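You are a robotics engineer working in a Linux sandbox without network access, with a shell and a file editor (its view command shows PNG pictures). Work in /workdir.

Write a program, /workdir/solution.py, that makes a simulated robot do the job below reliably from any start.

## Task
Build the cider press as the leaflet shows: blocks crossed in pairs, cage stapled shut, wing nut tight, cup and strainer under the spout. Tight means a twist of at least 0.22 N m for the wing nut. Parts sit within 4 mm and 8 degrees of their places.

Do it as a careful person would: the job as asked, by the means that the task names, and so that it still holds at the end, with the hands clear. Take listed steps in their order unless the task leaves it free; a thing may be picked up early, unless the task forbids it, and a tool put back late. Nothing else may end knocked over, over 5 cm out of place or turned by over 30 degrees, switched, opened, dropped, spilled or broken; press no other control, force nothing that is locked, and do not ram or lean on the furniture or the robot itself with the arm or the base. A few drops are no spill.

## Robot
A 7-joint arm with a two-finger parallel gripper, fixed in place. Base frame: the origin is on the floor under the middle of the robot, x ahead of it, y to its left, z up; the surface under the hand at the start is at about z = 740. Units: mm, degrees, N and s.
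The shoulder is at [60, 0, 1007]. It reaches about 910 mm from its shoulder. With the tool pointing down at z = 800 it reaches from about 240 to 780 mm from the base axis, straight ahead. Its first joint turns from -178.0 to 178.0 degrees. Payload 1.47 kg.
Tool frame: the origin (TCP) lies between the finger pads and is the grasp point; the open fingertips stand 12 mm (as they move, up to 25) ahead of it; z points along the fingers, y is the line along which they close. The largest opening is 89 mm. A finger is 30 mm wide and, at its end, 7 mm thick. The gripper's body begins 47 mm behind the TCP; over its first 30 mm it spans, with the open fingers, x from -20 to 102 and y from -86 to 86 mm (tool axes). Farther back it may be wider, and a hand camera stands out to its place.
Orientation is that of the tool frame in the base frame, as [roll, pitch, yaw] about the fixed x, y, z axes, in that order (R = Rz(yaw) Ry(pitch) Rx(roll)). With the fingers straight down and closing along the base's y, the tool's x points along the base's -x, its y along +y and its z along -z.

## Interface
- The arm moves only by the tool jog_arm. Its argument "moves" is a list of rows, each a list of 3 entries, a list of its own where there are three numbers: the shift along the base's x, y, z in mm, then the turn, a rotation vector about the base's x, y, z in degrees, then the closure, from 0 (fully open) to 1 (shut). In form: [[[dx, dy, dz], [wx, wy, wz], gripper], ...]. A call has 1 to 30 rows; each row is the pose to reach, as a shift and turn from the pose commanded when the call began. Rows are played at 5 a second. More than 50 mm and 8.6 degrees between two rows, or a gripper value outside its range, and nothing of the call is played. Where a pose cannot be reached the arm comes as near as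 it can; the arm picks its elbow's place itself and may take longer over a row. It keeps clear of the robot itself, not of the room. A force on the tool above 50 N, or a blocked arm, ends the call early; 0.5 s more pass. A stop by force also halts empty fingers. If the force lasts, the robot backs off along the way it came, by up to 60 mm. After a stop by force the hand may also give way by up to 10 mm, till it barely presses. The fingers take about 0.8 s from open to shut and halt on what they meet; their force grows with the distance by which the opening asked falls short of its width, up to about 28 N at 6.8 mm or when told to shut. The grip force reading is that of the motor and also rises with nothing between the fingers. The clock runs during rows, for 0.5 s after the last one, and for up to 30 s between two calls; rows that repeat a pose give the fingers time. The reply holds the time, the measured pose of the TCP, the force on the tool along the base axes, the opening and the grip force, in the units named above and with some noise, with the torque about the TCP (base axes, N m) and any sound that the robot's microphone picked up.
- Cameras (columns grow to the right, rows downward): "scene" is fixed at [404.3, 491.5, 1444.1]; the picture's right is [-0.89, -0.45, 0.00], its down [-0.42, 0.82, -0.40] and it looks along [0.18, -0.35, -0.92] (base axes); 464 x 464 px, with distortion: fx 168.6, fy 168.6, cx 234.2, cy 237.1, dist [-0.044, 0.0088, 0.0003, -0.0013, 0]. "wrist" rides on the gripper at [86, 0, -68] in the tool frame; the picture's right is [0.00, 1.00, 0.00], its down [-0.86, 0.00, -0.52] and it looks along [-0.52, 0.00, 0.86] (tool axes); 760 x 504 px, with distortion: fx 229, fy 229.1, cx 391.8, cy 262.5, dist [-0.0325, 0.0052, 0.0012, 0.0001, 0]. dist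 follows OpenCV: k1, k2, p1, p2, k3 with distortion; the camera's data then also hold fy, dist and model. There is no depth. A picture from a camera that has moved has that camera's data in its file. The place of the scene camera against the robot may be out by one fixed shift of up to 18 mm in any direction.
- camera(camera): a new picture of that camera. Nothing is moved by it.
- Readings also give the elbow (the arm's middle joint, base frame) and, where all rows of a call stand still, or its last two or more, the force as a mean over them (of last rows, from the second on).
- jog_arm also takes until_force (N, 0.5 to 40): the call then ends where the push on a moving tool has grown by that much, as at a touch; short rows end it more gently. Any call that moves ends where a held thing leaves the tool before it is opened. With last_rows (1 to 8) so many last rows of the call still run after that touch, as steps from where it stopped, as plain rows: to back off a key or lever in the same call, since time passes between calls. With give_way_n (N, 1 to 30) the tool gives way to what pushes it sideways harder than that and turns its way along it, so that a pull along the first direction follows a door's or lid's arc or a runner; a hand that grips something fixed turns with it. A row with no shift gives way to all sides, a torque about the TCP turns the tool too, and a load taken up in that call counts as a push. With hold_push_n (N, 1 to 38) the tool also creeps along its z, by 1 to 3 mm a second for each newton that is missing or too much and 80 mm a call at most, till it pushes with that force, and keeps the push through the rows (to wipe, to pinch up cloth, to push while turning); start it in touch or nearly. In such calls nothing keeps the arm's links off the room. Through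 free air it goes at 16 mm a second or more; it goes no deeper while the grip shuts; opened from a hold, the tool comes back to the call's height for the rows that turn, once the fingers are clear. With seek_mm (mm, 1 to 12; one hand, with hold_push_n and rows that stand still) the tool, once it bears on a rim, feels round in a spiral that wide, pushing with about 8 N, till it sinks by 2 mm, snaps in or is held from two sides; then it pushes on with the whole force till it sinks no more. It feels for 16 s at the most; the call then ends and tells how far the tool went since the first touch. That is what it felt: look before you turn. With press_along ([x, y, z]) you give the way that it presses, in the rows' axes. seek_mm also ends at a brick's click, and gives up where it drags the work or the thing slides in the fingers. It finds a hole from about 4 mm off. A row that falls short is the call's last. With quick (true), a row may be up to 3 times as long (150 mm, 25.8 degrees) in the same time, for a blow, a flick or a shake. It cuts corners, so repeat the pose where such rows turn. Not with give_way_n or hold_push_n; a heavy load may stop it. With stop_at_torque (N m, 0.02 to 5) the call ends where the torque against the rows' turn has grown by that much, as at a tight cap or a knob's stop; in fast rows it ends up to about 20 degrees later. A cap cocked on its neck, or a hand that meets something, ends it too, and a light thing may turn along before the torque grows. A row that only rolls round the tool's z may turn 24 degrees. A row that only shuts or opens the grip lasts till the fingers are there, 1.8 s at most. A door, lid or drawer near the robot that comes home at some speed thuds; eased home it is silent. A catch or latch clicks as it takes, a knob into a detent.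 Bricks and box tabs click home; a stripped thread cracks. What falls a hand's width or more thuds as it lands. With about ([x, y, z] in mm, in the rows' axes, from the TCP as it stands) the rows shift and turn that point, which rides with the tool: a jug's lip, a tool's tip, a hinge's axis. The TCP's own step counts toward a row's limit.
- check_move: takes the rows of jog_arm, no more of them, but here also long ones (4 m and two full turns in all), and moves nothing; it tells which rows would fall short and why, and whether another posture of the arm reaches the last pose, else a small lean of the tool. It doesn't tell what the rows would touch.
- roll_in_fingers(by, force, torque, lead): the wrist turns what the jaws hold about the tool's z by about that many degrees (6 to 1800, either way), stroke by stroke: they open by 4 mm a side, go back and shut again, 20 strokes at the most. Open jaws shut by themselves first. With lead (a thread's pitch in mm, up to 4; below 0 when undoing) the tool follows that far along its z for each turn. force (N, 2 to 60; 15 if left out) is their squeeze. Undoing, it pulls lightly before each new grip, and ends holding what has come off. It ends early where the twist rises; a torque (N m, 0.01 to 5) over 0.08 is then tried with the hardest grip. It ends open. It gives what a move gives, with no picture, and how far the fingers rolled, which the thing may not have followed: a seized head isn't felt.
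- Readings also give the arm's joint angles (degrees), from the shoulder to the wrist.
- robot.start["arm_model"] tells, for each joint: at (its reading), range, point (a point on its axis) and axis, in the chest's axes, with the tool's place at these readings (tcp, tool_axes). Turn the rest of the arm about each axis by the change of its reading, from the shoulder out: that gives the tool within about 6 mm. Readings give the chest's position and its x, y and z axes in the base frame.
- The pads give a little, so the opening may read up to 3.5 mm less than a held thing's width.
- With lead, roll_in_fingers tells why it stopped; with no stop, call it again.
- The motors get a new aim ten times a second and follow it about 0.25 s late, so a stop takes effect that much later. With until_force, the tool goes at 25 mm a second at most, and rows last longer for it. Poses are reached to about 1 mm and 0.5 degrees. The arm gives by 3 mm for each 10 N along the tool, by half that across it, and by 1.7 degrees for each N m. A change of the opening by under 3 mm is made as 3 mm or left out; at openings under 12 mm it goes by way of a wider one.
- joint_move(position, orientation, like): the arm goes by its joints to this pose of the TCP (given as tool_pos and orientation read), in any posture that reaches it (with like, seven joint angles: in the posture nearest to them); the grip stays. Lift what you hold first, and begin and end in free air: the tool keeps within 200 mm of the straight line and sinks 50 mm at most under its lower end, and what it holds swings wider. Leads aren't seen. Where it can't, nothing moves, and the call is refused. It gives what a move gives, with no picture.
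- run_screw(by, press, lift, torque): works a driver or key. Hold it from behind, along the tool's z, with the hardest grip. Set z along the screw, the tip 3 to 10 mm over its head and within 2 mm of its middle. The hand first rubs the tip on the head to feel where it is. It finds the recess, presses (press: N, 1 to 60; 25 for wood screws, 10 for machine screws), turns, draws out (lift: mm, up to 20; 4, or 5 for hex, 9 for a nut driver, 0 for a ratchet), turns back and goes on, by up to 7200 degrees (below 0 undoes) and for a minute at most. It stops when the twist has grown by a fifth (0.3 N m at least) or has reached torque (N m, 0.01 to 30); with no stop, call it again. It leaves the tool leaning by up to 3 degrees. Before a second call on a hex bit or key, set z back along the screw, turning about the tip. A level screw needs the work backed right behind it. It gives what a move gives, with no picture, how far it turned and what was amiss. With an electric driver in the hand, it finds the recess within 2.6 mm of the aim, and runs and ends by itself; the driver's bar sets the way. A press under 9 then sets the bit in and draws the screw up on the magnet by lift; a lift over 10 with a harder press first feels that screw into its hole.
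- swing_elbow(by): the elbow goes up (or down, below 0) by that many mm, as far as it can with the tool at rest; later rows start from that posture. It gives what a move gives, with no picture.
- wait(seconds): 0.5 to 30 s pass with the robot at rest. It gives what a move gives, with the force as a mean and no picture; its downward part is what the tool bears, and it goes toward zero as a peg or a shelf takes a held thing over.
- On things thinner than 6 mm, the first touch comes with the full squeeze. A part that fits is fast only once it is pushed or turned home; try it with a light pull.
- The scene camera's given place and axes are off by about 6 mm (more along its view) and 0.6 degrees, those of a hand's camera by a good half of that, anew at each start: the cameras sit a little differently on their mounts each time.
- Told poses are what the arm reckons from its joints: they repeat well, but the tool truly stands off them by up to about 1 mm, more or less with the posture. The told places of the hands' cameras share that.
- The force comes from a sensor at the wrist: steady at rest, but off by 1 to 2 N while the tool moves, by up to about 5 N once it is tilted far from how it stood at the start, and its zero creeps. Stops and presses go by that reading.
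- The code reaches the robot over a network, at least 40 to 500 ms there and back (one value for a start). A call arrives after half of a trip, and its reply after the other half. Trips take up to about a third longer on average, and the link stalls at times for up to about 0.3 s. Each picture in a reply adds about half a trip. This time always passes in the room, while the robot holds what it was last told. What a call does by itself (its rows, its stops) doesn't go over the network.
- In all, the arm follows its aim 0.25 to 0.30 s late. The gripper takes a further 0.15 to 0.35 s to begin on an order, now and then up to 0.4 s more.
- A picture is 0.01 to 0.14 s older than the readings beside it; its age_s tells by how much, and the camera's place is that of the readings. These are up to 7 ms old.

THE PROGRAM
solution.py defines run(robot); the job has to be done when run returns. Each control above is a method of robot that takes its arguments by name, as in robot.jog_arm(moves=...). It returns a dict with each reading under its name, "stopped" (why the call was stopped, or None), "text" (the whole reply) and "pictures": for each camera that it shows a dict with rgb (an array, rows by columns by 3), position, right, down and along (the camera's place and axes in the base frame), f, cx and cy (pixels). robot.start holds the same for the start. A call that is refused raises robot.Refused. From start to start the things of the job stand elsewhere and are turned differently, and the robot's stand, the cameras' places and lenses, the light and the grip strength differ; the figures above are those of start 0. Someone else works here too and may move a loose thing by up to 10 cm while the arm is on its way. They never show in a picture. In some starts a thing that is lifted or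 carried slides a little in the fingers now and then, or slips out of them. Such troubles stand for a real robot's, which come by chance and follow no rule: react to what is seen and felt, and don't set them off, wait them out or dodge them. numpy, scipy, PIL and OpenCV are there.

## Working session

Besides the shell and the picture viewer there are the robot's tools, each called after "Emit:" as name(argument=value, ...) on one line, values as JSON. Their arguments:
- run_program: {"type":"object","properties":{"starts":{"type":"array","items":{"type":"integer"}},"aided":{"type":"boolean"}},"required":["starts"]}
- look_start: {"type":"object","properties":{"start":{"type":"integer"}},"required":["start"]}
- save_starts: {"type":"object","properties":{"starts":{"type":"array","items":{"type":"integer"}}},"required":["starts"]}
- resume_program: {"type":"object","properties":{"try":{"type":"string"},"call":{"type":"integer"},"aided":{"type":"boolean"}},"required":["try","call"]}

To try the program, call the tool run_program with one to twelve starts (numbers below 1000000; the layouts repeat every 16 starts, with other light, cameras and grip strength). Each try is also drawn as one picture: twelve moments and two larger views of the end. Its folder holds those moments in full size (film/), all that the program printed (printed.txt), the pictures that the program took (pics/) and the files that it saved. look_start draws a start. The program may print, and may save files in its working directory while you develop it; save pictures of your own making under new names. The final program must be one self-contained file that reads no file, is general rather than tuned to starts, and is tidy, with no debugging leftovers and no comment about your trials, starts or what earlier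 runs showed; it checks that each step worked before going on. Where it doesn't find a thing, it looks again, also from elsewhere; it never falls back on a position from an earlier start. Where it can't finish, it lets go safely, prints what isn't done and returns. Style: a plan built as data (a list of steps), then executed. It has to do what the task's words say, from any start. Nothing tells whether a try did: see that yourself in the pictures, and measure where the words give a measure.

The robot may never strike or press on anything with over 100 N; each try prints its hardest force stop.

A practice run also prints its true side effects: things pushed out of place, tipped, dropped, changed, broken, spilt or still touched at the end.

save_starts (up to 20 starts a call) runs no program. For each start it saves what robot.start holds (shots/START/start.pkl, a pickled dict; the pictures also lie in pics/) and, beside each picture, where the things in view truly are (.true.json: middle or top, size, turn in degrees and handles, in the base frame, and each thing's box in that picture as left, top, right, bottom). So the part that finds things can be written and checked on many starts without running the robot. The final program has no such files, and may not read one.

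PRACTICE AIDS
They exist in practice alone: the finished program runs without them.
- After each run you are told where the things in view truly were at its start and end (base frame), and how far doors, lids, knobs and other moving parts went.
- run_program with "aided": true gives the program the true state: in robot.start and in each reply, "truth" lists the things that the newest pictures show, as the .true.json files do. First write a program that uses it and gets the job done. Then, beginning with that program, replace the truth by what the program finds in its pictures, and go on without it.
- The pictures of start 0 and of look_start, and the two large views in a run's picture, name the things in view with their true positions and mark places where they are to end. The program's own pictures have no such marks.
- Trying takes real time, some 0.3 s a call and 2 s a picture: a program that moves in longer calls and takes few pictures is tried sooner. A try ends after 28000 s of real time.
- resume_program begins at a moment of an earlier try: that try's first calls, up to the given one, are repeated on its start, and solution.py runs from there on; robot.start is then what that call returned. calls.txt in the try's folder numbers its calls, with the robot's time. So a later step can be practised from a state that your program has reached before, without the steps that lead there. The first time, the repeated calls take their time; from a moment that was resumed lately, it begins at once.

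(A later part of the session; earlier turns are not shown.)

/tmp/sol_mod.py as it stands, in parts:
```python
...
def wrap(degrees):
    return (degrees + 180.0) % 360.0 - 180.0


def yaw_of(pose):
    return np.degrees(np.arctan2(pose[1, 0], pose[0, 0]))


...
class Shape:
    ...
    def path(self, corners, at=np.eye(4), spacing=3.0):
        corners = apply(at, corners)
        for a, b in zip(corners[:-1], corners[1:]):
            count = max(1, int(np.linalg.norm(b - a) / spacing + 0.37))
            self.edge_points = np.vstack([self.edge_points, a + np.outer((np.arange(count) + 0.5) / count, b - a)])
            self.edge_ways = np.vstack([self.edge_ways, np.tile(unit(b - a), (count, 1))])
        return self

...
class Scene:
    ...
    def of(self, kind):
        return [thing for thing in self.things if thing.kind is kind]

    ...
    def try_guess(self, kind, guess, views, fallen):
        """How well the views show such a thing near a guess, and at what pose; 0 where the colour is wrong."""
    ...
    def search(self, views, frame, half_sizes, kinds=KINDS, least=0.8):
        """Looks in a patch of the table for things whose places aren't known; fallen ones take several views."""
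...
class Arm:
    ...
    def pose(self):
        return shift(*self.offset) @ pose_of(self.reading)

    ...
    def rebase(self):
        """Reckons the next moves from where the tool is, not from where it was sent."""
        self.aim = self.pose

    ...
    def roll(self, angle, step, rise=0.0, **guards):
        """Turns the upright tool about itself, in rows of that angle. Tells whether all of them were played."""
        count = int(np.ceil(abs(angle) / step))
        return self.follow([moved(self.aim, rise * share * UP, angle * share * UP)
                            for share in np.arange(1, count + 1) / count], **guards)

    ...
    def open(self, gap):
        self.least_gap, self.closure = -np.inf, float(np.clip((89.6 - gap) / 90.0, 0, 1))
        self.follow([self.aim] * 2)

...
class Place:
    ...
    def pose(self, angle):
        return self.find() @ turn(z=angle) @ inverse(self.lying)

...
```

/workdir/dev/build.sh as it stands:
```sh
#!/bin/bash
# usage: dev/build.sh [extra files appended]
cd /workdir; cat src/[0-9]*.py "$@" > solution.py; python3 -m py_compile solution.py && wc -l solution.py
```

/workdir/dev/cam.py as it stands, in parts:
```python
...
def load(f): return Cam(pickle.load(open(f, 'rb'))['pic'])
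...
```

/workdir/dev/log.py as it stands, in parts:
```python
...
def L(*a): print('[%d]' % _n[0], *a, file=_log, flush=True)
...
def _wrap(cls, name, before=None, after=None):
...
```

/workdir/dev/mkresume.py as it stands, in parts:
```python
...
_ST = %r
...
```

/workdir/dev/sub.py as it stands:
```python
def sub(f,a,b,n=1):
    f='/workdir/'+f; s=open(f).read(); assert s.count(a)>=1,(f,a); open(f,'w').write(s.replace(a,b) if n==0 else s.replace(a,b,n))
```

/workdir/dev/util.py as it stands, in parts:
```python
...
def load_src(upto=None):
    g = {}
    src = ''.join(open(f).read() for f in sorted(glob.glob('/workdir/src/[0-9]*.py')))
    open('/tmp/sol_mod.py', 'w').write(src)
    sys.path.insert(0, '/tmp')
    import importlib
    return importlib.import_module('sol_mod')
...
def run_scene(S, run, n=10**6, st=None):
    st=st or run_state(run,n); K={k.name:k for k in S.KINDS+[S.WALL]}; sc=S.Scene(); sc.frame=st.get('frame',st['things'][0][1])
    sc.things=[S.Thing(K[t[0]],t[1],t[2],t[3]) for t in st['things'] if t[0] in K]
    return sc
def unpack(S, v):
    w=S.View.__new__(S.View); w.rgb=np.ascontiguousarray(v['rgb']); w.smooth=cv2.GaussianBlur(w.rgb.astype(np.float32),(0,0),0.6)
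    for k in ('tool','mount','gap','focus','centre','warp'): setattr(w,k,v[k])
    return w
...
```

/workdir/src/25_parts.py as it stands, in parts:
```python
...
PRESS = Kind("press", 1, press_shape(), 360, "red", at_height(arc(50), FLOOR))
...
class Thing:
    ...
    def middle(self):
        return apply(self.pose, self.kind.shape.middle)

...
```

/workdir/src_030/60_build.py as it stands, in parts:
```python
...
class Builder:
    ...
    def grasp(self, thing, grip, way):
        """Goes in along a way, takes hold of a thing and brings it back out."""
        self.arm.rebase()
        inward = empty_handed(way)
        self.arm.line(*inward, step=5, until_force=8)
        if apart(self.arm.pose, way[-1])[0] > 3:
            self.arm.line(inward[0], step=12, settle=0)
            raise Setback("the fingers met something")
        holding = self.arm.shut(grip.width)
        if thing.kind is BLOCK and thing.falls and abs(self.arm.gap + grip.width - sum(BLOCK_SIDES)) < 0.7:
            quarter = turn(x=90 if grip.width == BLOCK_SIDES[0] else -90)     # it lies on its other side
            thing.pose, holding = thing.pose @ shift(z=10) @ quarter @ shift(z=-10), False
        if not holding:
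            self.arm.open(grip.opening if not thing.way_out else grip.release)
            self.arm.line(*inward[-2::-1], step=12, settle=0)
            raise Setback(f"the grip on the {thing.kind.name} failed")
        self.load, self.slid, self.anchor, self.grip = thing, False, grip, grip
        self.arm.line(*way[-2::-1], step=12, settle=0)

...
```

View /workdir/view/a.png

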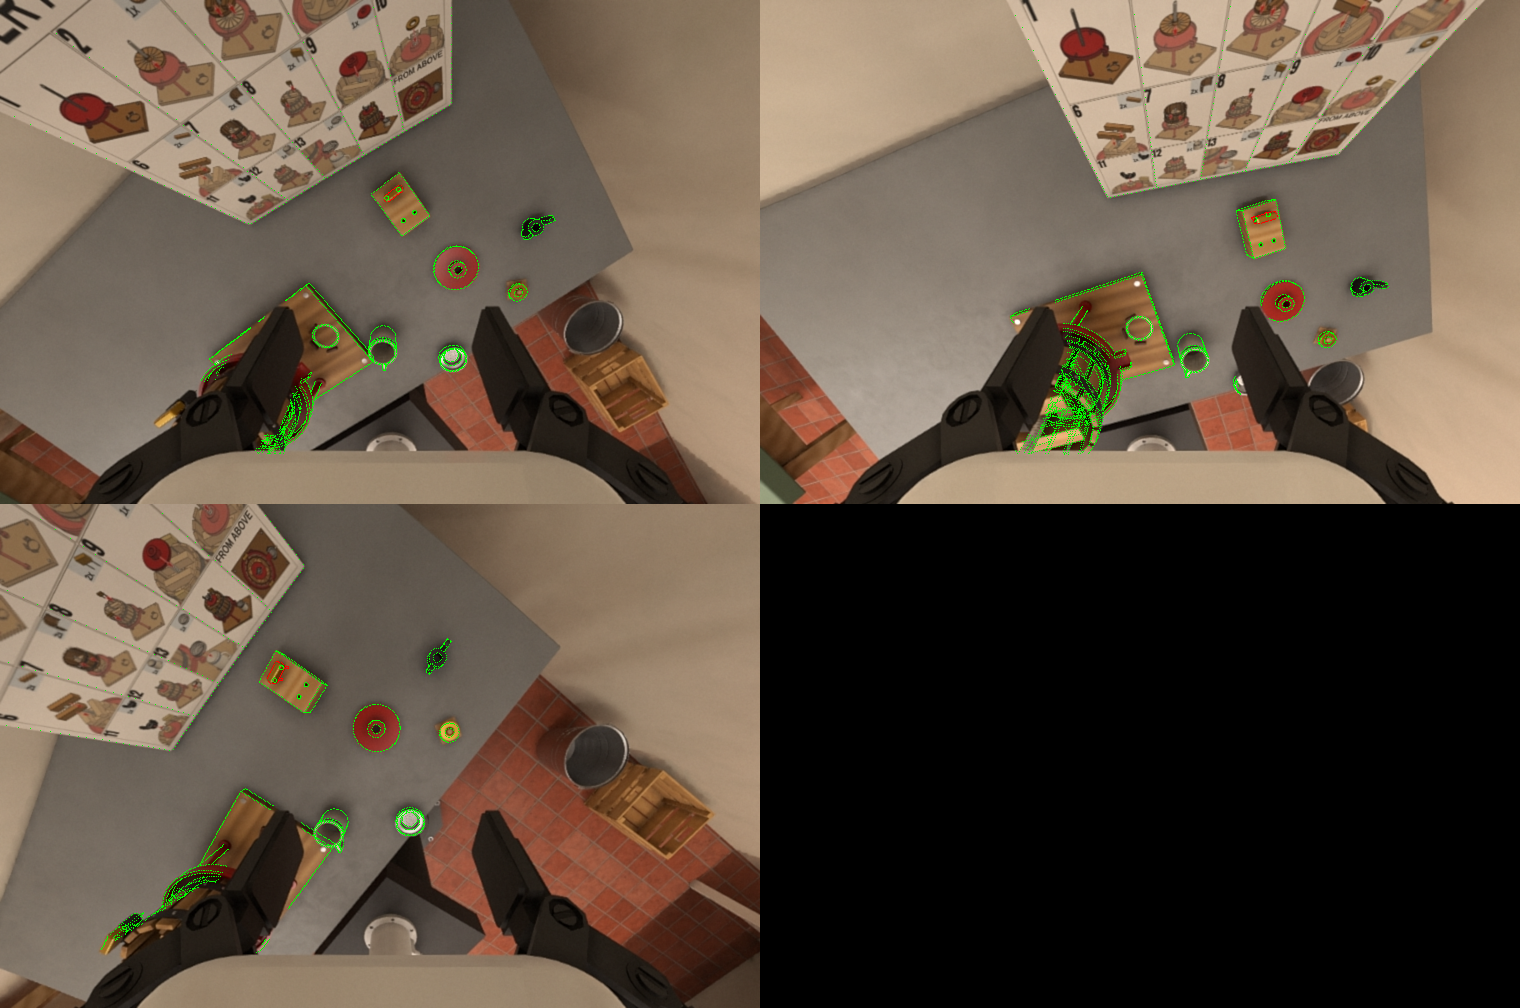

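```bash
cd /workdir && cat dev/t_staplefalls.py; cat dev/mkresume.py; grep -n "" runs/030_start93/calls.txt | sed -n '488,494p'
```

```text
# all searches for a fallen staple in the logged runs: what is found now, against what the run went on with
import sys; sys.path.insert(0,'/workdir/dev')
from util import *
S=load_src(); np.set_printoptions(precision=0,suppress=True,linewidth=190)
part=int(sys.argv[1]); num=lambda f:int(os.path.basename(f)[1:].split('_')[0])
jobs=[]
for run in sorted(glob.glob('/workdir/runs/02[1-7]_*'))+sorted(glob.glob('/workdir/runs/019_*')):
    fs=sorted(glob.glob(run+'/k*_fall.pkl'),key=num)
    if '027_start47' in run: fs=[f for f in fs if num(f) in (341,357,403,473,551,758,771,930,982,1011)]
    if '027_start63' in run: fs=[f for f in fs if num(f) in (363,380,488,536,552,598,953)]
    jobs+=fs[:12]
for f in jobs[part::2]:
    d=pickle.load(open(f,'rb'))
    if not any(n=='staple' for n,h in d.get('haunts',[])): continue
    views=[unpack(S,v) for v in d['views']]
    sc=run_scene(S,None,st=d['state']); lost=[t for t in sc.things if not t.sure and t.kind is S.STAPLE]
    for t in lost: t.fallen=True; t.haunts=next((h for n,h in d['haunts'] if n==t.kind.name),())
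    sc.search(views,d['frame'],d['half'],[S.STAPLE],0.8 if len(views)<4 else 0.68)
    old=[l.strip()[:70] for l in open(os.path.dirname(f)+'/log.txt') if l.startswith('[%d]'%num(f)) and 'found' in l]
    print(f[14:],len(views),[(t.middle,t.kind.stances.index(t.stance)) if t.sure else None for t in lost],'| was',old,flush=True)
# usage: mkresume.py run kfile 'first step' ['last step'] -> dev/exp_resume.py
import sys, pickle, base64
d=pickle.load(open(f'/workdir/runs/{sys.argv[1]}/{sys.argv[2]}','rb')); st=d.get('state',d)
plain=dict(things=[(n,p.tolist(),bool(s),bool(b)) for n,p,s,b in st['things']],**{k:st[k].tolist() for k in ('mount','told','frame','offset')})
open('/workdir/dev/exp_resume.py','w').write('''
_ST = %r
def _run(robot):
    st = dict(robot.start); st['pictures'] = {c: robot.camera(camera=c)['pictures'][c] for c in ('wrist', 'scene')}
    robot.start = st
    b = Builder(robot); _B[0] = b
    K = {k.name: k for k in KINDS + [WALL]}
    b.scene.frame = np.array(_ST['frame'])
    b.scene.things += [Thing(K[n], np.array(p), s, bu, fallen=not s, falls=int(not s)) for n, p, s, bu in _ST['things']]
    b.press = b.scene.of(PRESS)[0]
    b.arm.mount, b.arm.told_mount, b.arm.offset = (np.array(_ST[k]) for k in ('mount', 'told', 'offset'))
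    b.arm.closure = 1.0 if b.arm.gap < 2 else (89.6 - b.arm.gap) / 90
    b.arm.rebase()
    b.arm.line(moved(b.arm.pose, max(SAFE_HEIGHT + 40 - b.arm.pose[2, 3], 1) * UP))
    names = [s.name for s in PLAN]
    left = list(dropwhile(b.do, PLAN[names.index(%r):names.index(%r) + 1]))
    b.retire()
    print('left', [s.name for s in left])
''' % (plain, sys.argv[3], sys.argv[-1]))
488:488 1021.9 s camera
489:489 1025.1 s jog_arm
490:490 1027.0 s jog_arm
491:491 1028.5 s jog_arm
492:492 1031.0 s jog_arm
493:493 1033.4 s jog_arm
494:494 1035.1 s joint_move
```

```bash
cd /workdir && cat > dev/t_staplefalls2.py <<'E'
import sys; sys.path.insert(0,'/workdir/dev')
from util import *
S=load_src(); np.set_printoptions(precision=0,suppress=True,linewidth=190)
part=int(sys.argv[1]); num=lambda f:int(os.path.basename(f)[1:].split('_')[0])
jobs=[]
for run in sorted(glob.glob('/workdir/runs/029_*'))+sorted(glob.glob('/workdir/runs/030_*'))+sorted(glob.glob('/workdir/runs/022_*')):
    jobs+=sorted(glob.glob(run+'/k*_fall.pkl'),key=num)[:5]
for f in jobs[part::2]:
    d=pickle.load(open(f,'rb'))
    if not any(n=='staple' for n,h in d.get('haunts',[])): continue
    views=[unpack(S,v) for v in d['views']]
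    sc=run_scene(S,None,st=d['state']); lost=[t for t in sc.things if not t.sure and t.kind is S.STAPLE]
    for t in lost: t.fallen=True; t.haunts=next((h for n,h in d['haunts'] if n==t.kind.name),())
    sup=[[round(float(sc.try_guess(S.STAPLE,h,views,True)[0]),2) for h,_ in t.haunts] for t in lost]
    sc.search(views,d['frame'],d['half'],[S.STAPLE],0.8 if len(views)<4 else 0.68)
    old=[l.strip()[:52] for l in open(os.path.dirname(f)+'/log.txt') if l.startswith('[%d]'%num(f)) and 'found' in l]
    print(f[14:],len(views),sup,[(t.middle.round().tolist(),t.kind.stances.index(t.stance)) if t.sure else None for t in lost],'| was',old,flush=True)
E
(timeout 570 python3 dev/t_staplefalls2.py 0 > /tmp/s0.txt 2>&1 &) ; timeout 560 python3 dev/t_staplefalls2.py 1 > /tmp/s1.txt 2>&1; sleep 15; sort /tmp/s0.txt /tmp/s1.txt | cut -c1-170
```

```text
022_start47/k367_fall.pkl 3 [[0.0]] [([496.0, 266.0, 746.0], 0)] | was ['[367]   found staple [495.9 265.6 746.2] stance 0 up']
022_start59/k417_fall.pkl 3 [[0.0]] [None] | was []
022_start59/k505_fall.pkl 3 [[0.0, 0.0]] [([616.0, -142.0, 746.0], 0)] | was ['[505]   found staple [ 615.7 -142.2  745.9] stance 0']
022_start63/k356_fall.pkl 3 [[0.82, 0.0]] [([570.0, 296.0, 746.0], 0)] | was ['[356]   found staple [570.2 296.3 746.4] stance 0 up']
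029_start75/k362_fall.pkl 3 [[0.0, 0.0]] [([500.0, 438.0, 746.0], 0)] | was ['[362]   found staple [500.5 437.9 746.4] stance 0 up']
029_start75/k382_fall.pkl 3 [[0.0, 0.0]] [([494.0, 432.0, 746.0], 0)] | was ['[382]   found staple [493.5 431.7 746.4] stance 0 up']
029_start82/k348_fall.pkl 3 [[0.88, 0.0]] [([469.0, -401.0, 746.0], 0)] | was ['[348]   found staple [ 468.9 -400.9  746. ] stance 0']
030_start88/k413_fall.pkl 3 [[0.0, 0.0]] [([665.0, -45.0, 746.0], 0)] | was ['[413]   found staple [664.8 -44.6 746.1] stance 0 up']
030_start88/k570_fall.pkl 3 [[0.0]] [None] | was []
030_start91/k386_fall.pkl 3 [[0.0, 0.0]] [([664.0, 176.0, 746.0], 0)] | was ['[386]   found staple [664.1 175.5 746.2] stance 0 up']
030_start93/k438_fall.pkl 3 [[0.0, 0.0]] [([609.0, 138.0, 746.0], 0)] | was ['[438]   found staple [608.8 137.8 746.1] stance 0 up']
030_start93/k459_fall.pkl 3 [[0.0, 0.0]] [([595.0, 80.0, 746.0], 0)] | was ['[459]   found staple [594.9  79.5 746. ] stance 0 up']
030_start93/k499_fall.pkl 3 [[0.71, 0.0]] [([554.0, -374.0, 770.0], 0)] | was []
030_start93/k515_fall.pkl 8 [[0.8, 0.0]] [([553.0, -373.0, 769.0], 0)] | was ["[515] SETBACK in find_again : the staple isn't to be"]
030_start95/k353_fall.pkl 3 [[0.0, 0.0]] [([566.0, 241.0, 746.0], 0)] | was ['[353]   found staple [565.8 241.1 746.1] stance 0 up']
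030_start95/k494_fall.pkl 3 [[0.0, 0.0]] [([540.0, -261.0, 746.0], 0)] | was ['[494]   found staple [ 539.8 -260.7  746.2] stance 0']
030_start95/k511_fall.pkl 3 [[0.0, 0.0]] [([480.0, -253.0, 746.0], 0)] | was ['[511]   found staple [ 479.7 -252.9  746.3] stance 0']
```

```bash
cd /workdir && python3 - <<'E'
import sys; sys.path.insert(0,'dev')
from sub import sub
sub('dev/mkresume.py',"open('/workdir/dev/exp_resume.py'","plain['haunts']=[(n,[(p.tolist(),[list(map(float,o)) for o in w]) for p,w in h]) for n,h in d.get('haunts',[])]\nopen('/workdir/dev/exp_resume.py'")
sub('dev/mkresume.py',"    b.press = b.scene.of(PRESS)[0]\n","    b.press = b.scene.of(PRESS)[0]\n    for n, h in _ST['haunts']:\n        for t in b.scene.of(K[n]):\n            if t.fallen: t.haunts = tuple((np.array(p), tuple(np.array(o) for o in w)) for p, w in h)\n")
E
python3 dev/mkresume.py 030_start93 k499_fall.pkl 'staple 2' 'staple 2' && bash dev/build.sh dev/log.py dev/exp_resume.py
```

```text
2415 solution.py
```

Emit:
resume_program(try="030_start93", call=493)

```text
start 93: the program ran to its end; ended at 1095 s after 30 calls; force stops 0; side effects: none; picture: runs/031_start93/film.png
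truly, at the start (base frame, mm): drain disc middle [250.0, 214.0, 752.0], turned 111.0 degrees; half-moon board middle [285.0, 417.0, 753.0], turned 101.0 degrees; half-moon board middle [422.0, 254.0, 753.0], turned 147.0 degrees; press block middle [264.0, 534.0, 750.0], turned 72.0 degrees; press block middle [445.0, 383.0, 750.0], turned 24.0 degrees; press block middle [415.0, 545.0, 750.0], turned -127.0 degrees; press block middle [562.0, 369.0, 750.0], turned 43.0 degrees; press block middle [655.0, 606.0, 750.0], turned -82.0 degrees; press block middle [581.0, 622.0, 750.0], turned 124.0 degrees; cage half middle [562.0, 132.0, 787.0], turned -178.0 degrees; cage half middle [499.0, -220.0, 787.0], turned -89.0 degrees; cage staple middle [268.0, -383.0, 746.0], turned -40.0 degrees; cage staple middle [531.0, -463.0, 746.0], turned 78.0 degrees; red pressure plate middle [367.0, -388.0, 749.0], turned 79.0 degrees; thrust washer middle [254.0, -463.0, 750.0], turned -119.0 degrees; juice cup middle [320.0, -174.0, 767.0], turned 148.0 degrees
truly, at the end (base frame, mm): drain disc middle [411.0, 39.0, 856.0], turned -8.0 degrees; half-moon board middle [411.0, 74.0, 867.0], turned 90.0 degrees; half-moon board middle [410.0, 5.0, 867.0], turned -90.0 degrees; press block middle [382.0, 40.0, 890.0], turned -90.0 degrees; press block middle [438.0, 42.0, 890.0], turned -90.0 degrees; press block middle [411.0, 13.0, 910.0], turned 180.0 degrees; press block middle [411.0, 68.0, 910.0], turned 0.0 degrees; press block middle [438.0, 39.0, 930.0], turned 90.0 degrees; press block middle [382.0, 39.0, 930.0], turned 90.0 degrees; cage half middle [410.0, -2.0, 891.0], turned -90.0 degrees; cage half middle [410.0, 81.0, 891.0], turned 90.0 degrees; cage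 staple middle [501.0, 40.0, 926.0], turned 90.0 degrees; cage staple middle [318.0, 39.0, 926.0], turned 90.0 degrees; red pressure plate middle [367.0, -388.0, 749.0], turned 79.0 degrees; thrust washer middle [254.0, -463.0, 750.0], turned -119.0 degrees; juice cup middle [320.0, -174.0, 767.0], turned 148.0 degrees
left []
```

```bash
cd /workdir && for r in 88 95; do echo == $r; grep -E 'STEP (block 4|staple|pressure|cup)|SETBACK|LOSE|found|room|SHOVE|stopped|REFUSED|survey' runs/030_start$r/log.txt | cut -c1-150; done; grep -h wring runs/030_start*/log.txt | cut -c1-80
```

```text
== 88
[12]  survey
[170] STEP block 4 t=405 real=1207
[181]    jog_arm  [518.1 454.  813.7] F [0.1 0.4 0. ] gap 0.0 stopped in row 1: the held thing left the tool; the commanded pose is now the measured o
[181] SETBACK in skim : it slipped out of the fingers
[181]  LOSE block [519.5 454.9 813.9] t=432
[189]   found block [490.8 461.2 750.8] stance 2 up [-0. 10.  0.] 
[207]  LOSE block [348.7 413.4 870. ] t=498
[215]   found block [349.1 346.1 789.7] stance 1 up [10. -0. -0.] 
[234]  LOSE block [508.8 412.3 820.5] t=563
[242]   found block [439.8 451.6 750.5] stance 2 up [-0. 10.  0.] 
[251] SETBACK in grasp : the grip on the block failed
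[254]   found block [440.  452.3 750.6] stance 0 up [-0. -0. 10.] 
[367] STEP staple 1 t=874 real=2165
[405]    jog_arm  [ 675.4 -112.4  831.2] F [-0.4  0.2 -0.1] gap 2.4 stopped in row 5: the held thing left the tool; the commanded pose is now the meas
[405] SETBACK in skim : it slipped out of the fingers
[405]  LOSE staple [ 676.6 -111.7  832.1] t=968
[413]   found staple [664.8 -44.6 746.1] stance 0 up [ 0.  0. 10.] 
[417]   found staple [664.3 -44.8 746.1] stance 0 up [ 0.  0. 10.] 
[442]   found staple [543.3 338.8 745.7] stance 0 up [-0.  0. 10.] 
[485] STEP staple 2 t=1164 real=2673
[553] SETBACK in carry : the staple has slid too far in the fingers
[560]    jog_arm {'until_force': 8} [357.4 217.3 797.5] F [-0.2  0.  -0.2] gap 36.0 stopped in row 10: the force on the tool changed by as much as was
[562]  LOSE staple [358.2 217.6 839.6] t=1346
[570]  survey
[586]   found staple [339.9 218.8 746.3] stance 0 up [-0.  0. 10.] 
[590]   found staple [340.  218.8 746.3] stance 0 up [-0.  0. 10.] 
[614]   found staple [457.4 335.  745.6] stance 0 up [ 0.  0. 10.] 
[633] SETBACK in carry : the staple has slid too far in the fingers
[645]  LOSE staple [539.5 219.7 842.8] t=1574
[653]   found staple [513.6 219.9 746.2] stance 0 up [-0.  0. 10.] 
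[657]   found staple [514.1 219.9 746.2] stance 0 up [-0.  0. 10.] 
[681]   found staple [531.4 219.5 745.7] stance 0 up [ 0. -0. 10.] 
[724] STEP pressure plate t=1764 real=3768
[863]    jog_arm {'stop_at_torque': 0.15} [460.7 -59.4 990.2] F [ 0.   3.7 -0.1] gap 29.6 stopped in row 18: the torque grew by the amount asked; the 
[879] STEP cup t=2114 real=4521
== 95
[12]  survey
[160]    jog_arm  [383.8 493.8 814.8] F [-0.1 -0.3  0.3] gap 0.0 stopped in row 4: the held thing left the tool; the commanded pose is now the measure
[160] SETBACK in grasp : it slipped out of the fingers
[160]  LOSE block [383.1 492.9 815.6] t=375
[168]   found block [410.5 512.6 750.1] stance 0 up [-0. -0. 10.] 
[189] STEP block 4 t=438 real=1271
[276]    jog_arm {'until_force': 8} [511.3  67.4 943.6] F [-0.5 -0.6  0.1] gap 10.3 stopped in row 24: the force on the tool changed by as much as was
[308] STEP staple 1 t=714 real=1944
[345]    jog_arm  [537.9 185.  937.7] F [ 0.1 -0.5  0.3] gap 0.0 stopped in row 5: the held thing left the tool; the commanded pose is now the measure
[345] SETBACK in skim : it slipped out of the fingers
[345]  LOSE staple [537.  183.8 938.2] t=804
[353]   found staple [565.8 241.1 746.1] stance 0 up [-0. -0. 10.] 
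[357]   found staple [565.9 241.5 746.1] stance 0 up [-0.  0. 10.] 
[379]   found staple [510.6 260.4 745.6] stance 0 up [ 0.  0. 10.] 
[425] STEP staple 2 t=990 real=2368
[486]    jog_arm  [ 534.4 -216.   879.6] F [ 0.4 -0.2 -0.8] gap 0.0 stopped in row 12: the held thing left the tool; the commanded pose is now the mea
[486] SETBACK in skim : it slipped out of the fingers
[486]  LOSE staple [ 533.6 -217.1  880.3] t=1142
[494]   found staple [ 539.8 -260.7  746.2] stance 0 up [-0.  0. 10.] 
[498]   found staple [ 539.9 -260.8  746.2] stance 0 up [-0.  0. 10.] 
[503] SETBACK in take : the staple isn't where it was seen
[511]   found staple [ 479.7 -252.9  746.3] stance 0 up [-0.  0. 10.] 
[515]   found staple [ 480.  -252.9  746.3] stance 0 up [-0.  0. 10.] 
[541]   found staple [509.7 260.3 745.6] stance 0 up [-0.  0. 10.] 
[583] STEP pressure plate t=1393 real=3083
[729]    jog_arm {'stop_at_torque': 0.15} [510.1 -11.6 988.3] F [ 0.2 -1.5  0. ] gap 30.0 stopped in row 4: the torque grew by the amount asked; the c
[744] STEP cup t=1748 real=3840
[593]   wring True idle 0.01 twist 0.42
[531]   wring True idle 0.01 twist 0.42
[602]   wring False idle 0.00 twist 0.15
[626]   wring False idle 0.00 twist 0.05
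[651]   wring True idle 0.00 twist 0.46
[876]   wring True idle 0.03 twist 0.48
[558]   wring True idle -0.01 twist 0.45
[558]   wring False idle 0.01 twist 0.17
[577]   wring True idle 0.01 twist 0.44
[661]   wring True idle 0.00 twist 0.43
[572]   wring True idle 0.01 twist 0.43
[565]   wring True idle -0.01 twist 0.39
[742]   wring True idle 0.00 twist 0.41
[560]   wring True idle 0.00 twist 0.44
```

View /workdir/runs/030_start88/film.png

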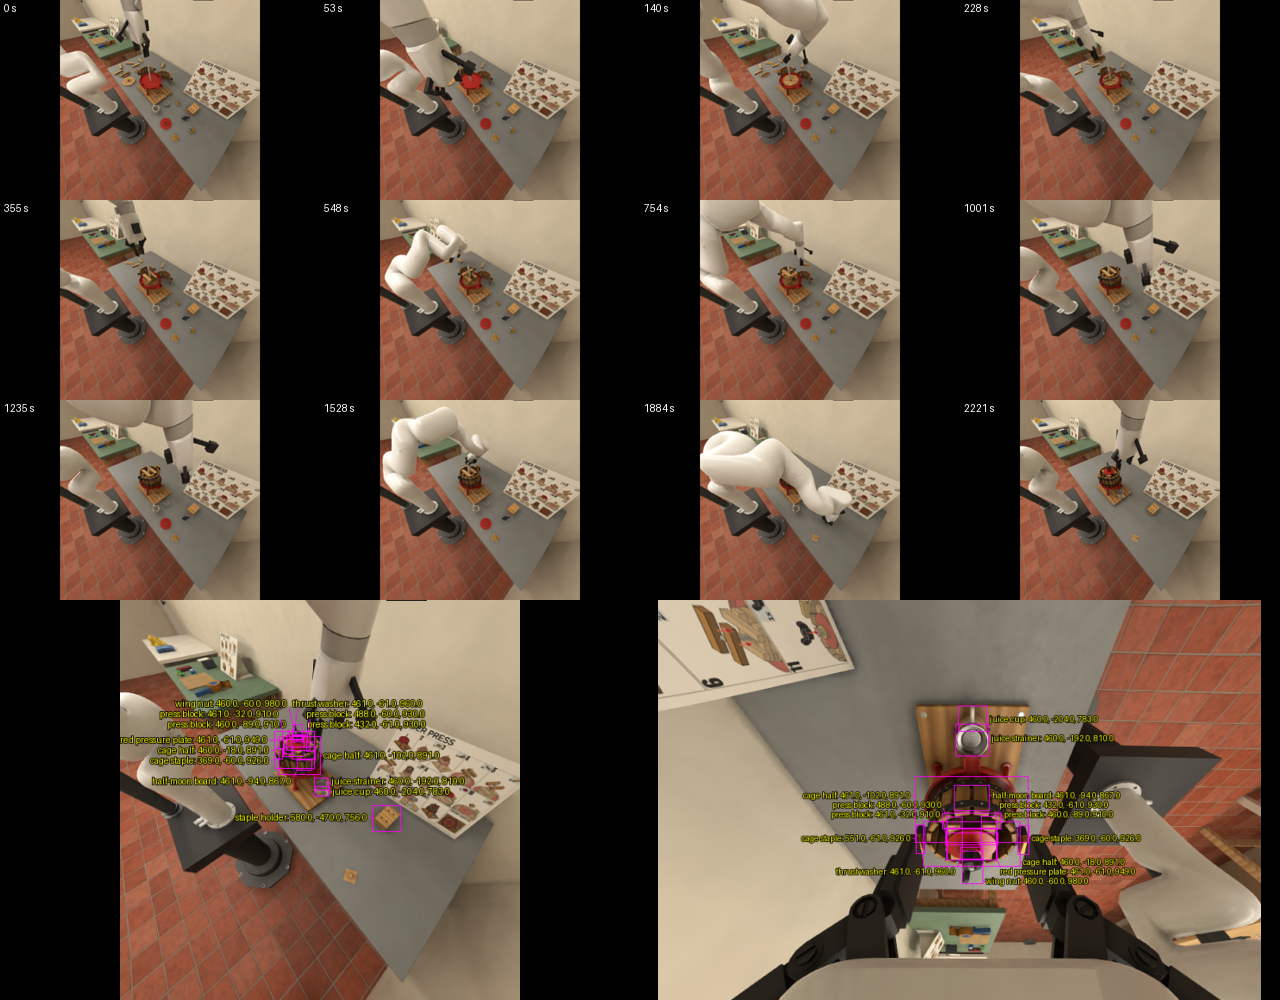

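```bash
cd /workdir && awk '/STEP wing nut tight/,/STEP cup/' runs/030_start87/log.txt | grep -vE "until_force" | cut -c1-170 | tail -32; echo; awk '/STEP wing nut tight/,/STEP cup/' runs/030_start90/log.txt | grep -vE "until_force" | cut -c1-170 | tail -14
```

```text
[528] STEP wing nut tight t=985 real=2376
[532]    locate wing nut [-0.3 -0.4  0.7] [ 0.3 -0.1  0.4] sup 0.61
[536]    jog_arm {'stop_at_torque': 0.15} [410.4  40.  999.5] F [-3.3 -2.3  0.7] gap 30.1 
[538]    locate wing nut [0.3 0.5 0.4] [ 0.7 -0.2  0.5] sup 0.73
[542]    jog_arm {'stop_at_torque': 0.15} [410.3  39.1 999.1] F [-5.6 -4.   1.6] gap 30.1 
[544]    locate wing nut [0.2 0.7 0.2] [0.5 0.  0.3] sup 0.67
[548]    jog_arm {'stop_at_torque': 0.15} [410.4  37.9 998.5] F [-8.3 -9.7  2. ] gap 30.1 
[550]    locate wing nut [0.  1.2 1.5] [ 0.   0.2 -0.2] sup 0.61
[554]    jog_arm {'stop_at_torque': 0.15} [410.2  41.4 998.1] F [-6.3 -6.1  0.5] gap 27.5 
[556]    locate wing nut [ 0.3 -2.6 -0.1] [ -0.2   1.1 -22.3] sup 0.61
[560]    jog_arm {'stop_at_torque': 0.15} [410.3  41.3 997.5] F [-13.3  -5.4   4.7] gap 27.5 
[562]    locate wing nut [-0.1 -2.2 -0.1] [ -0.3   1.2 -21.7] sup 0.65
[566]    jog_arm {'stop_at_torque': 0.15} [410.5  39.3 996.9] F [-12.3  -3.7   3.8] gap 29.2 
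[568]    locate wing nut [ 0.   0.2 -0.8] [ -0.3   1.1 -21.6] sup 0.61
[572]    jog_arm {'stop_at_torque': 0.15} [410.4  37.  994.4] F [-15.4  -8.4   5.5] gap 30.1 
[574]    locate wing nut [-0.1  1.   2. ] [-0.3  0.1  1.2] sup 0.58
[578]    jog_arm {'stop_at_torque': 0.15} [410.4  40.7 993.6] F [-16.4  -8.6   2.6] gap 27.5 
[580]    locate wing nut [0.3 0.2 0. ] [ 0.  -0.2 22.4] sup 0.67
[584]    jog_arm {'stop_at_torque': 0.15} [414.5  35.8 995. ] F [-1.3 -2.7  0.2] gap 27.5 stopped in row 9: the torque grew by the amount asked; the commanded pose is now
[602]   wring False idle 0.00 twist 0.15
[604]    locate wing nut [ 1.5  4.2 -0.8] [ -0.3   1.6 -21.7] sup 0.49
[608]    jog_arm {'stop_at_torque': 0.15} [410.6  39.1 992.6] F [-8.   7.6  2.4] gap 27.5 stopped in row 7: the torque grew by the amount asked; the commanded pose is now
[626]   wring False idle 0.00 twist 0.05
[628]    locate wing nut [-0.2  0.4 -0.1] [  0.4   1.3 -21.6] sup 0.54
[632]    jog_arm {'stop_at_torque': 0.15} [410.6  36.6 992.3] F [-13.6  -0.7   5.9] gap 30.1 
[634]    locate wing nut [ 0.3  3.3 -0.8] [-0.1 -0.4  1.8] sup 0.61
[638]    jog_arm {'stop_at_torque': 0.15} [410.2  35.7 990. ] F [-14.5 -11.    5.3] gap 27.5 
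[640]    locate wing nut [ 0.1  6.1 -0.8] [ 0.7  0.4 22.8] sup 0.56
[644]    jog_arm {'stop_at_torque': 0.15} [414.6  45.1 988.8] F [-0.3  0.   0. ] gap 27.5 stopped in row 9: the torque grew by the amount asked; the commanded pose is now
[651]   wring True idle 0.00 twist 0.46
[653] STEP cup t=1191 real=2881

[516]    jog_arm {'stop_at_torque': 0.15} [410.5 139.  995.7] F [-5.1 -4.4  2.6] gap 29.9 
[518]    locate wing nut [ 0.1  0.4 -1. ] [ 0.5  0.1 -0.6] sup 0.52
[522]    jog_arm {'stop_at_torque': 0.15} [410.4 138.8 993.4] F [-6.1 -6.3  2.7] gap 29.9 
[524]    locate wing nut [0.6 0.9 1.6] [-0.2 -0.  -0.4] sup 0.66
[528]    jog_arm {'stop_at_torque': 0.15} [411.3 136.9 993.5] F [ -5.8 -14.4   3.7] gap 29.9 
[530]    locate wing nut [-0.5  2.9  0.1] [-0.9 -0.3 -1.4] sup 0.63
[534]    jog_arm {'stop_at_torque': 0.15} [410.3 139.7 992.8] F [ -5.5 -14.    3.8] gap 27.5 
[536]    locate wing nut [ 0.   0.2 -1.7] [  0.4   0.6 -22.9] sup 0.59
[540]    jog_arm {'stop_at_torque': 0.15} [418.1 142.2 991.3] F [ 1.4 -0.4  0.6] gap 29.9 stopped in row 8: the torque grew by the amount asked; the commanded pose is now
[558]   wring False idle 0.01 twist 0.17
[560]    locate wing nut [-5.1  6.5  0.6] [-0.6 -0.6  1.2] sup 0.65
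[564]    jog_arm {'stop_at_torque': 0.15} [410.5 139.3 990.9] F [-2.   2.4  0.8] gap 29.6 stopped in row 21: the torque grew by the amount asked; the commanded pose is no
[577]   wring True idle 0.01 twist 0.44
[580] STEP cup t=1062 real=2613
```

```bash
cd /workdir && python3 - <<'E'
import glob,re,numpy as np
for run in sorted(glob.glob('runs/029_*')+glob.glob('runs/030_*')+glob.glob('runs/027_*')):
    F=[];P=[]
    for l in open(run+'/log.txt'):
        if 'stop_at_torque' in l:
            m=re.findall(r'\[([-\d. ]+)\]',l); P.append(np.array(m[1].split(),float)); F.append(np.linalg.norm(np.array(m[2].split(),float)[:2]))
    if F: print(run[5:],P[0][:2].round(),np.round(F).astype(int).tolist(), 'z end',P[-1][2], 'fails',open(run+'/log.txt').read().count('wring False'))
E
```

```text
027_start56 [460. -60.] [0, 5, 3, 2, 3, 3, 0, 2, 2, 2, 3, 1] z end 989.8 fails 0
027_start64 [460.  89.] [4, 3, 4, 3, 1, 5, 10, 10, 11, 11, 13, 1] z end 989.4 fails 0
027_start65 [410. -59.] [4, 4, 5, 8, 7, 10, 17, 15, 17, 19, 21, 3, 2] z end 989.9 fails 1
027_start66 [459.  90.] [1, 4, 3, 3, 0, 4, 2, 2, 4, 7, 5, 6, 1] z end 988.8 fails 0
027_start67 [409.  40.] [4, 5, 7, 5, 7, 7, 10, 11, 15, 13, 12, 17, 3] z end 989.5 fails 0
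027_start68 [460. -11.] [1, 3, 3, 3, 4, 3, 3, 3, 4, 6, 9, 10, 2] z end 988.5 fails 0
027_start69 [ 460. -210.] [3, 4, 4, 1, 4, 4, 3, 1, 5, 1, 5, 3] z end 990.0 fails 0
027_start70 [ 461. -110.] [0, 3, 5, 6, 15, 1, 3, 3, 6, 7, 12, 2] z end 990.2 fails 0
027_start71 [410.  40.] [3, 0, 5, 6, 7, 5, 8, 6, 7, 8, 8, 12, 1] z end 990.3 fails 0
027_start72 [460. -60.] [4, 3, 3, 3, 3, 6, 12, 16, 5, 8, 6, 6, 2] z end 989.6 fails 0
029_start73 [510.  -9.] [2, 3, 2, 4, 1, 4, 1, 2, 1, 3, 1, 1] z end 989.3 fails 0
029_start74 [410. 140.] [1, 0, 3, 4, 3, 2, 4, 3, 4, 1, 3, 2] z end 989.7 fails 0
029_start75 [460. -10.] [0, 4, 3, 3, 2, 3, 1, 3, 3, 2, 3, 3, 1] z end 988.9 fails 0
029_start76 [474. 318.] [1, 3, 3, 3, 4, 3, 4, 3, 3, 3, 3, 4, 1] z end 990.2 fails 0
029_start77 [410.  40.] [3, 3, 0, 3, 0, 0, 1, 3, 0, 3, 3, 1, 1] z end 989.6 fails 0
029_start78 [411. -60.] [1, 1, 3, 3, 3, 4, 4, 4, 1, 4, 4, 3, 1] z end 991.6 fails 0
029_start79 [510. -10.] [1, 0, 3, 0, 3, 1, 3, 1, 1, 3, 3, 2, 0] z end 990.4 fails 0
029_start80 [460.  90.] [0, 0, 1, 1, 0, 0, 0, 3, 3, 0, 3, 1, 1] z end 989.3 fails 0
029_start82 [459.  90.] [3, 3, 3, 1, 4, 3, 3, 8, 9, 7, 5, 11, 2] z end 987.7 fails 0
029_start83 [410.  41.] [5, 9, 7, 6, 11, 12, 11, 13, 15, 18, 3, 9, 11, 0] z end 989.5 fails 1
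029_start84 [460. -10.] [0, 0, 2, 0, 3, 3, 0, 3, 2, 4, 3, 1] z end 990.2 fails 0
030_start85 [ 460. -211.] [5, 5, 4, 1, 5, 5, 7, 9, 10, 13, 17, 5, 1] z end 989.9 fails 0
030_start86 [ 460. -110.] [0, 3, 3, 2, 2, 0, 0, 3, 1, 3, 1, 1] z end 989.4 fails 0
030_start87 [410.  40.] [4, 7, 13, 9, 14, 13, 18, 19, 3, 11, 14, 18, 0] z end 988.8 fails 2
030_start88 [461. -60.] [3, 3, 4, 6, 9, 16, 20, 4, 3, 5, 5, 4] z end 990.2 fails 0
030_start89 [510. -10.] [3, 3, 1, 2, 4, 0, 3, 0, 3, 4, 4, 2, 2] z end 989.7 fails 0
030_start90 [410. 139.] [3, 2, 3, 4, 8, 16, 1, 7, 9, 16, 15, 1, 3] z end 990.9 fails 1
030_start91 [460.  -9.] [3, 2, 1, 1, 3, 1, 3, 1, 2, 1, 2, 1, 2] z end 990.0 fails 0
030_start92 [474. 318.] [2, 2, 2, 2, 3, 3, 1, 3, 3, 2, 4, 1] z end 990.1 fails 0
030_start94 [410. -59.] [4, 0, 4, 3, 5, 6, 7, 11, 17, 1, 4, 0] z end 989.9 fails 0
030_start95 [510. -11.] [1, 3, 0, 3, 1, 4, 7, 7, 7, 9, 5, 8, 2] z end 988.3 fails 0
030_start96 [460.  90.] [3, 1, 4, 3, 0, 4, 3, 7, 7, 12, 13, 1] z end 990.2 fails 0
```

```bash
cd /workdir && ls runs/030_start87/state* | tail -5; python3 dev/mkresume.py 030_start87 state528.pkl 'wing nut tight' 'wing nut tight' && cat > dev/exp_q.py <<'E'
_wrap(Arm, 'roll', None, lambda a, o, *r, **k: L('   roll', '%.0f' % r[0], 'q', a.angles, 'off', a.offset, 'miss', a.pose[:3, 3] - a.aim[:3, 3], 'F', np.array(a.reading['wrist_force'])) if abs(r[0]) > 10 else None)
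E
bash dev/build.sh dev/log.py dev/exp_resume.py dev/exp_q.py; grep -c REFUSED runs/030_start87/log.txt
```

```text
runs/030_start87/state506.pkl
runs/030_start87/state528.pkl
runs/030_start87/state653.pkl
runs/030_start87/state700.pkl
runs/030_start87/state_end.pkl
2416 solution.py
0
```

Emit:
resume_program(try="030_start87", call=528)

```text
start 87: the program ran to its end; ended at 1188 s after 127 calls; force stops 0; side effects: none; picture: runs/032_start87/film.png
truly, at the start (base frame, mm): drain disc middle [266.0, 214.0, 752.0], turned 120.0 degrees; half-moon board middle [312.0, 388.0, 753.0], turned -74.0 degrees; half-moon board middle [730.0, 509.0, 753.0], turned 49.0 degrees; press block middle [462.0, 346.0, 750.0], turned -11.0 degrees; press block middle [223.0, 504.0, 750.0], turned -90.0 degrees; press block middle [441.0, 209.0, 750.0], turned -3.0 degrees; press block middle [301.0, 607.0, 750.0], turned -78.0 degrees; press block middle [578.0, 580.0, 750.0], turned -121.0 degrees; press block middle [702.0, 270.0, 750.0], turned 133.0 degrees; cage half middle [629.0, 83.0, 787.0], turned -10.0 degrees; cage half middle [455.0, -199.0, 787.0], turned 82.0 degrees; cage staple middle [382.0, -447.0, 746.0], turned -173.0 degrees; cage staple middle [552.0, -103.0, 746.0], turned 143.0 degrees; red pressure plate middle [412.0, -317.0, 749.0], turned -81.0 degrees; thrust washer middle [228.0, -466.0, 750.0], turned -81.0 degrees; juice cup middle [263.0, -43.0, 767.0], turned 77.0 degrees
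truly, at the end (base frame, mm): drain disc middle [411.0, 40.0, 856.0], turned 30.0 degrees; half-moon board middle [412.0, 74.0, 867.0], turned 90.0 degrees; half-moon board middle [411.0, 7.0, 867.0], turned -89.0 degrees; press block middle [382.0, 40.0, 890.0], turned 90.0 degrees; press block middle [410.0, 68.0, 910.0], turned -180.0 degrees; press block middle [438.0, 40.0, 890.0], turned -91.0 degrees; press block middle [411.0, 11.0, 910.0], turned 1.0 degrees; press block middle [438.0, 40.0, 930.0], turned -90.0 degrees; press block middle [382.0, 41.0, 930.0], turned 90.0 degrees; cage half middle [411.0, -2.0, 891.0], turned -90.0 degrees; cage half middle [411.0, 82.0, 891.0], turned 90.0 degrees; cage staple middle [320.0, 40.0, 926.0], turned 90.0 degrees; cage staple middle [502.0, 40.0, 926.0], turned 90.0 degrees; red pressure plate middle [410.0, 39.0, 949.0], turned -80.0 degrees; thrust washer middle [410.0, 39.0, 960.0], turned -81.0 degrees; juice cup middle [263.0, -43.0, 767.0], turned 77.0 degrees
left []
```

```bash
cd /workdir; grep -E "roll|wring" runs/032_start87/log.txt | cut -c1-170
```

```text
[11]    roll -176 q [-23.8 -26.9  25.8 134.4  12.   70.6  83.6] off [0.2 1.4 0.2] miss [-0.7 -0.7  0.1] F [-3.9 -1.7  1.2]
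[14]    roll 180 q [  9.9 -23.7  -2.9 134.6  -1.4  69.3 -84.5] off [-0.2  1.3  0.4] miss [ 0.8  0.4 -0.6] F [ 0.1 -0.3  0.5]
[17]    roll -180 q [-22.3 -26.5  24.6 134.6  11.2  70.2  84.3] off [-0.2  1.3  0.4] miss [-1.3 -1.1 -0.7] F [-6.7 -3.3  0.2]
[20]    roll 180 q [ 10.8 -23.6  -3.5 134.6  -1.7  69.  -84.2] off [0.3 1.3 0.2] miss [1.8 1.7 0.4] F [-0.2 -0.1  0.2]
[23]    roll -180 q [-21.2 -26.2  23.7 134.6  10.6  70.1  84.4] off [0.3 1.3 0.2] miss [-0.7 -2.1 -0.3] F [-7.  -7.5  0.9]
[26]    roll 180 q [ 11.4 -23.3  -3.9 134.3  -1.8  69.2 -83.4] off [0.3 1.5 0.4] miss [2.4 4.  0.6] F [ 0.  -0.4  0.2]
[29]    roll -180 q [-20.  -25.9  23.1 134.8  10.6  69.8  86. ] off [0.3 1.5 0.4] miss [-0.6  2.  -0.2] F [-10.2  -4.4   1.8]
[32]    roll 158 q [  8.2 -22.9  -0.9 134.2  -0.6  69.  -61.9] off [0.1 1.1 0.4] miss [3.2 1.4 1.2] F [-0.2 -0.7 -0.1]
[35]    roll -157 q [-19.4 -25.7  22.5 134.6  10.2  69.9  85.2] off [0.1 1.1 0.4] miss [-1.1  1.4  0.9] F [-11.8  -2.4   4.2]
[38]    roll 159 q [  8.7 -22.7  -1.6 134.1  -0.7  69.1 -63.5] off [0.3 1.1 0.6] miss [4.2 0.3 0.3] F [ 0.2 -0.4  0.2]
[41]    roll -159 q [-19.2 -25.8  21.8 135.    9.9  69.6  85.3] off [0.3 1.1 0.6] miss [-0.8 -3.5  0.4] F [-13.6  -8.7   4.2]
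[44]    roll 180 q [ 12.4 -22.2  -5.  133.8  -2.1  69.2 -83.6] off [0.4 1.4 0.4] miss [ 4.9  4.2 -0.5] F [-0.2 -0.4  0.3]
[47]    roll -180 q [-18.7 -25.6  22.  135.   10.   69.5  86.4] off [0.4 1.4 0.4] miss [-0.7  1.6 -1.4] F [-15.2  -6.1   3.6]
[50]    roll 159 q [  9.3 -21.9  -2.1 133.5  -0.4  69.2 -62.9] off [0.1 1.4 0.6] miss [6.  2.6 0.8] F [ 0.  -0.4  0.2]
[53]    roll -158 q [-16.5 -25.2  20.1 135.2   8.9  69.   86.5] off [0.1 1.4 0.6] miss [-0.9  0.5  0.2] F [-17.4  -4.9   4.4]
[56]    roll 159 q [ 10.8 -21.6  -3.7 133.4  -1.   69.3 -63.4] off [0.1 1.4 0.4] miss [6.3 1.9 0.9] F [ 0.2 -0.5  0. ]
[59]    roll -159 q [-14.9 -25.   18.6 135.4   8.4  68.8  87.3] off [0.1 1.4 0.4] miss [-1.1  0.1 -0.3] F [-21.5  -3.3   5.3]
[62]    roll 158 q [ 11.8 -21.3  -4.6 133.2  -1.4  69.3 -62.3] off [0.4 1.4 0.1] miss [7.3 1.9 0.7] F [-0.2 -0.7  0.3]
[65]    roll -158 q [ -6.7 -23.8  10.7 135.2   5.   68.   46.7] off [0.4 1.4 0.1] miss [0. 0. 0.] F [-0.8 -1.2  0.5]
[83]   wring False idle 0.00 twist 0.14
[86]    roll 184 q [ 13.9 -22.7  -7.  134.5  -3.   68.7 -67.4] off [0.2 1.3 0.4] miss [5.9 1.2 0.2] F [ 0.2 -0.3  0.4]
[89]    roll -164 q [-12.  -24.2  15.9 135.4   7.7  68.6  87.8] off [0.2 1.3 0.4] miss [-0.7  0.9 -0.6] F [-18.8  -1.4   4.6]
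[92]    roll 159 q [ 13.7 -21.8  -6.  133.9  -2.7  68.6 -61.3] off [0.2 1.4 0.3] miss [6.6 0.5 1.1] F [ 0.1 -0.6  0.2]
[95]    roll -159 q [ -5.1 -23.4   9.1 135.4   4.3  67.4  45.8] off [0.2 1.4 0.3] miss [0. 0. 0.] F [-0.5 -1.2  0.5]
[113]   wring False idle 0.00 twist 0.19
[116]    roll 202 q [ 17.9 -22.6 -10.7 134.6  -4.5  68.3 -85. ] off [0.1 1.1 0.6] miss [ 7.4  2.2 -0.1] F [ 0.  -0.5  0.3]
[119]    roll -183 q [ 10.5 -21.8  -3.4 134.4  -0.9  68.6 -36.9] off [0.1 1.1 0.6] miss [0. 0. 0.] F [-0.8  1.2  0.6]
[125]   wring True idle 0.00 twist 0.43
```

```bash
cd /workdir && python3 - <<'E'
import sys; sys.path.insert(0,'dev')
from sub import sub
sub('src/60_build.py','''            self.arm.rebase()
            self.arm.roll(wrap(yaw_of(start) - heading) - wrap(yaw_of(self.arm.aim) - heading), 22)
''','''            self.arm.roll(wrap(yaw_of(start) - heading) - wrap(yaw_of(self.arm.pose) - heading), 22)
            self.arm.rebase()
''')
E
bash dev/build.sh dev/log.py dev/exp_resume.py dev/exp_q.py
```

```text
2416 solution.py
```

Emit:
resume_program(try="030_start87", call=528)

```text
start 87: the program ran to its end; ended at 1152 s after 99 calls; force stops 0; side effects: none; picture: runs/033_start87/film.png
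truly, at the start (base frame, mm): drain disc middle [266.0, 214.0, 752.0], turned 120.0 degrees; half-moon board middle [312.0, 388.0, 753.0], turned -74.0 degrees; half-moon board middle [730.0, 509.0, 753.0], turned 49.0 degrees; press block middle [462.0, 346.0, 750.0], turned -11.0 degrees; press block middle [223.0, 504.0, 750.0], turned -90.0 degrees; press block middle [441.0, 209.0, 750.0], turned -3.0 degrees; press block middle [301.0, 607.0, 750.0], turned -78.0 degrees; press block middle [578.0, 580.0, 750.0], turned -121.0 degrees; press block middle [702.0, 270.0, 750.0], turned 133.0 degrees; cage half middle [629.0, 83.0, 787.0], turned -10.0 degrees; cage half middle [455.0, -199.0, 787.0], turned 82.0 degrees; cage staple middle [382.0, -447.0, 746.0], turned -173.0 degrees; cage staple middle [552.0, -103.0, 746.0], turned 143.0 degrees; red pressure plate middle [412.0, -317.0, 749.0], turned -81.0 degrees; thrust washer middle [228.0, -466.0, 750.0], turned -81.0 degrees; juice cup middle [263.0, -43.0, 767.0], turned 77.0 degrees
truly, at the end (base frame, mm): drain disc middle [411.0, 40.0, 856.0], turned 30.0 degrees; half-moon board middle [412.0, 74.0, 867.0], turned 90.0 degrees; half-moon board middle [411.0, 7.0, 867.0], turned -89.0 degrees; press block middle [382.0, 40.0, 890.0], turned 91.0 degrees; press block middle [410.0, 68.0, 910.0], turned -180.0 degrees; press block middle [438.0, 40.0, 890.0], turned -91.0 degrees; press block middle [411.0, 11.0, 910.0], turned 1.0 degrees; press block middle [438.0, 40.0, 930.0], turned -90.0 degrees; press block middle [382.0, 41.0, 930.0], turned 90.0 degrees; cage half middle [411.0, -2.0, 891.0], turned -90.0 degrees; cage half middle [411.0, 82.0, 891.0], turned 90.0 degrees; cage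 staple middle [320.0, 40.0, 926.0], turned 90.0 degrees; cage staple middle [502.0, 40.0, 926.0], turned 90.0 degrees; red pressure plate middle [410.0, 39.0, 949.0], turned -80.0 degrees; thrust washer middle [410.0, 39.0, 960.0], turned -81.0 degrees; juice cup middle [263.0, -43.0, 767.0], turned 77.0 degrees
left []
```

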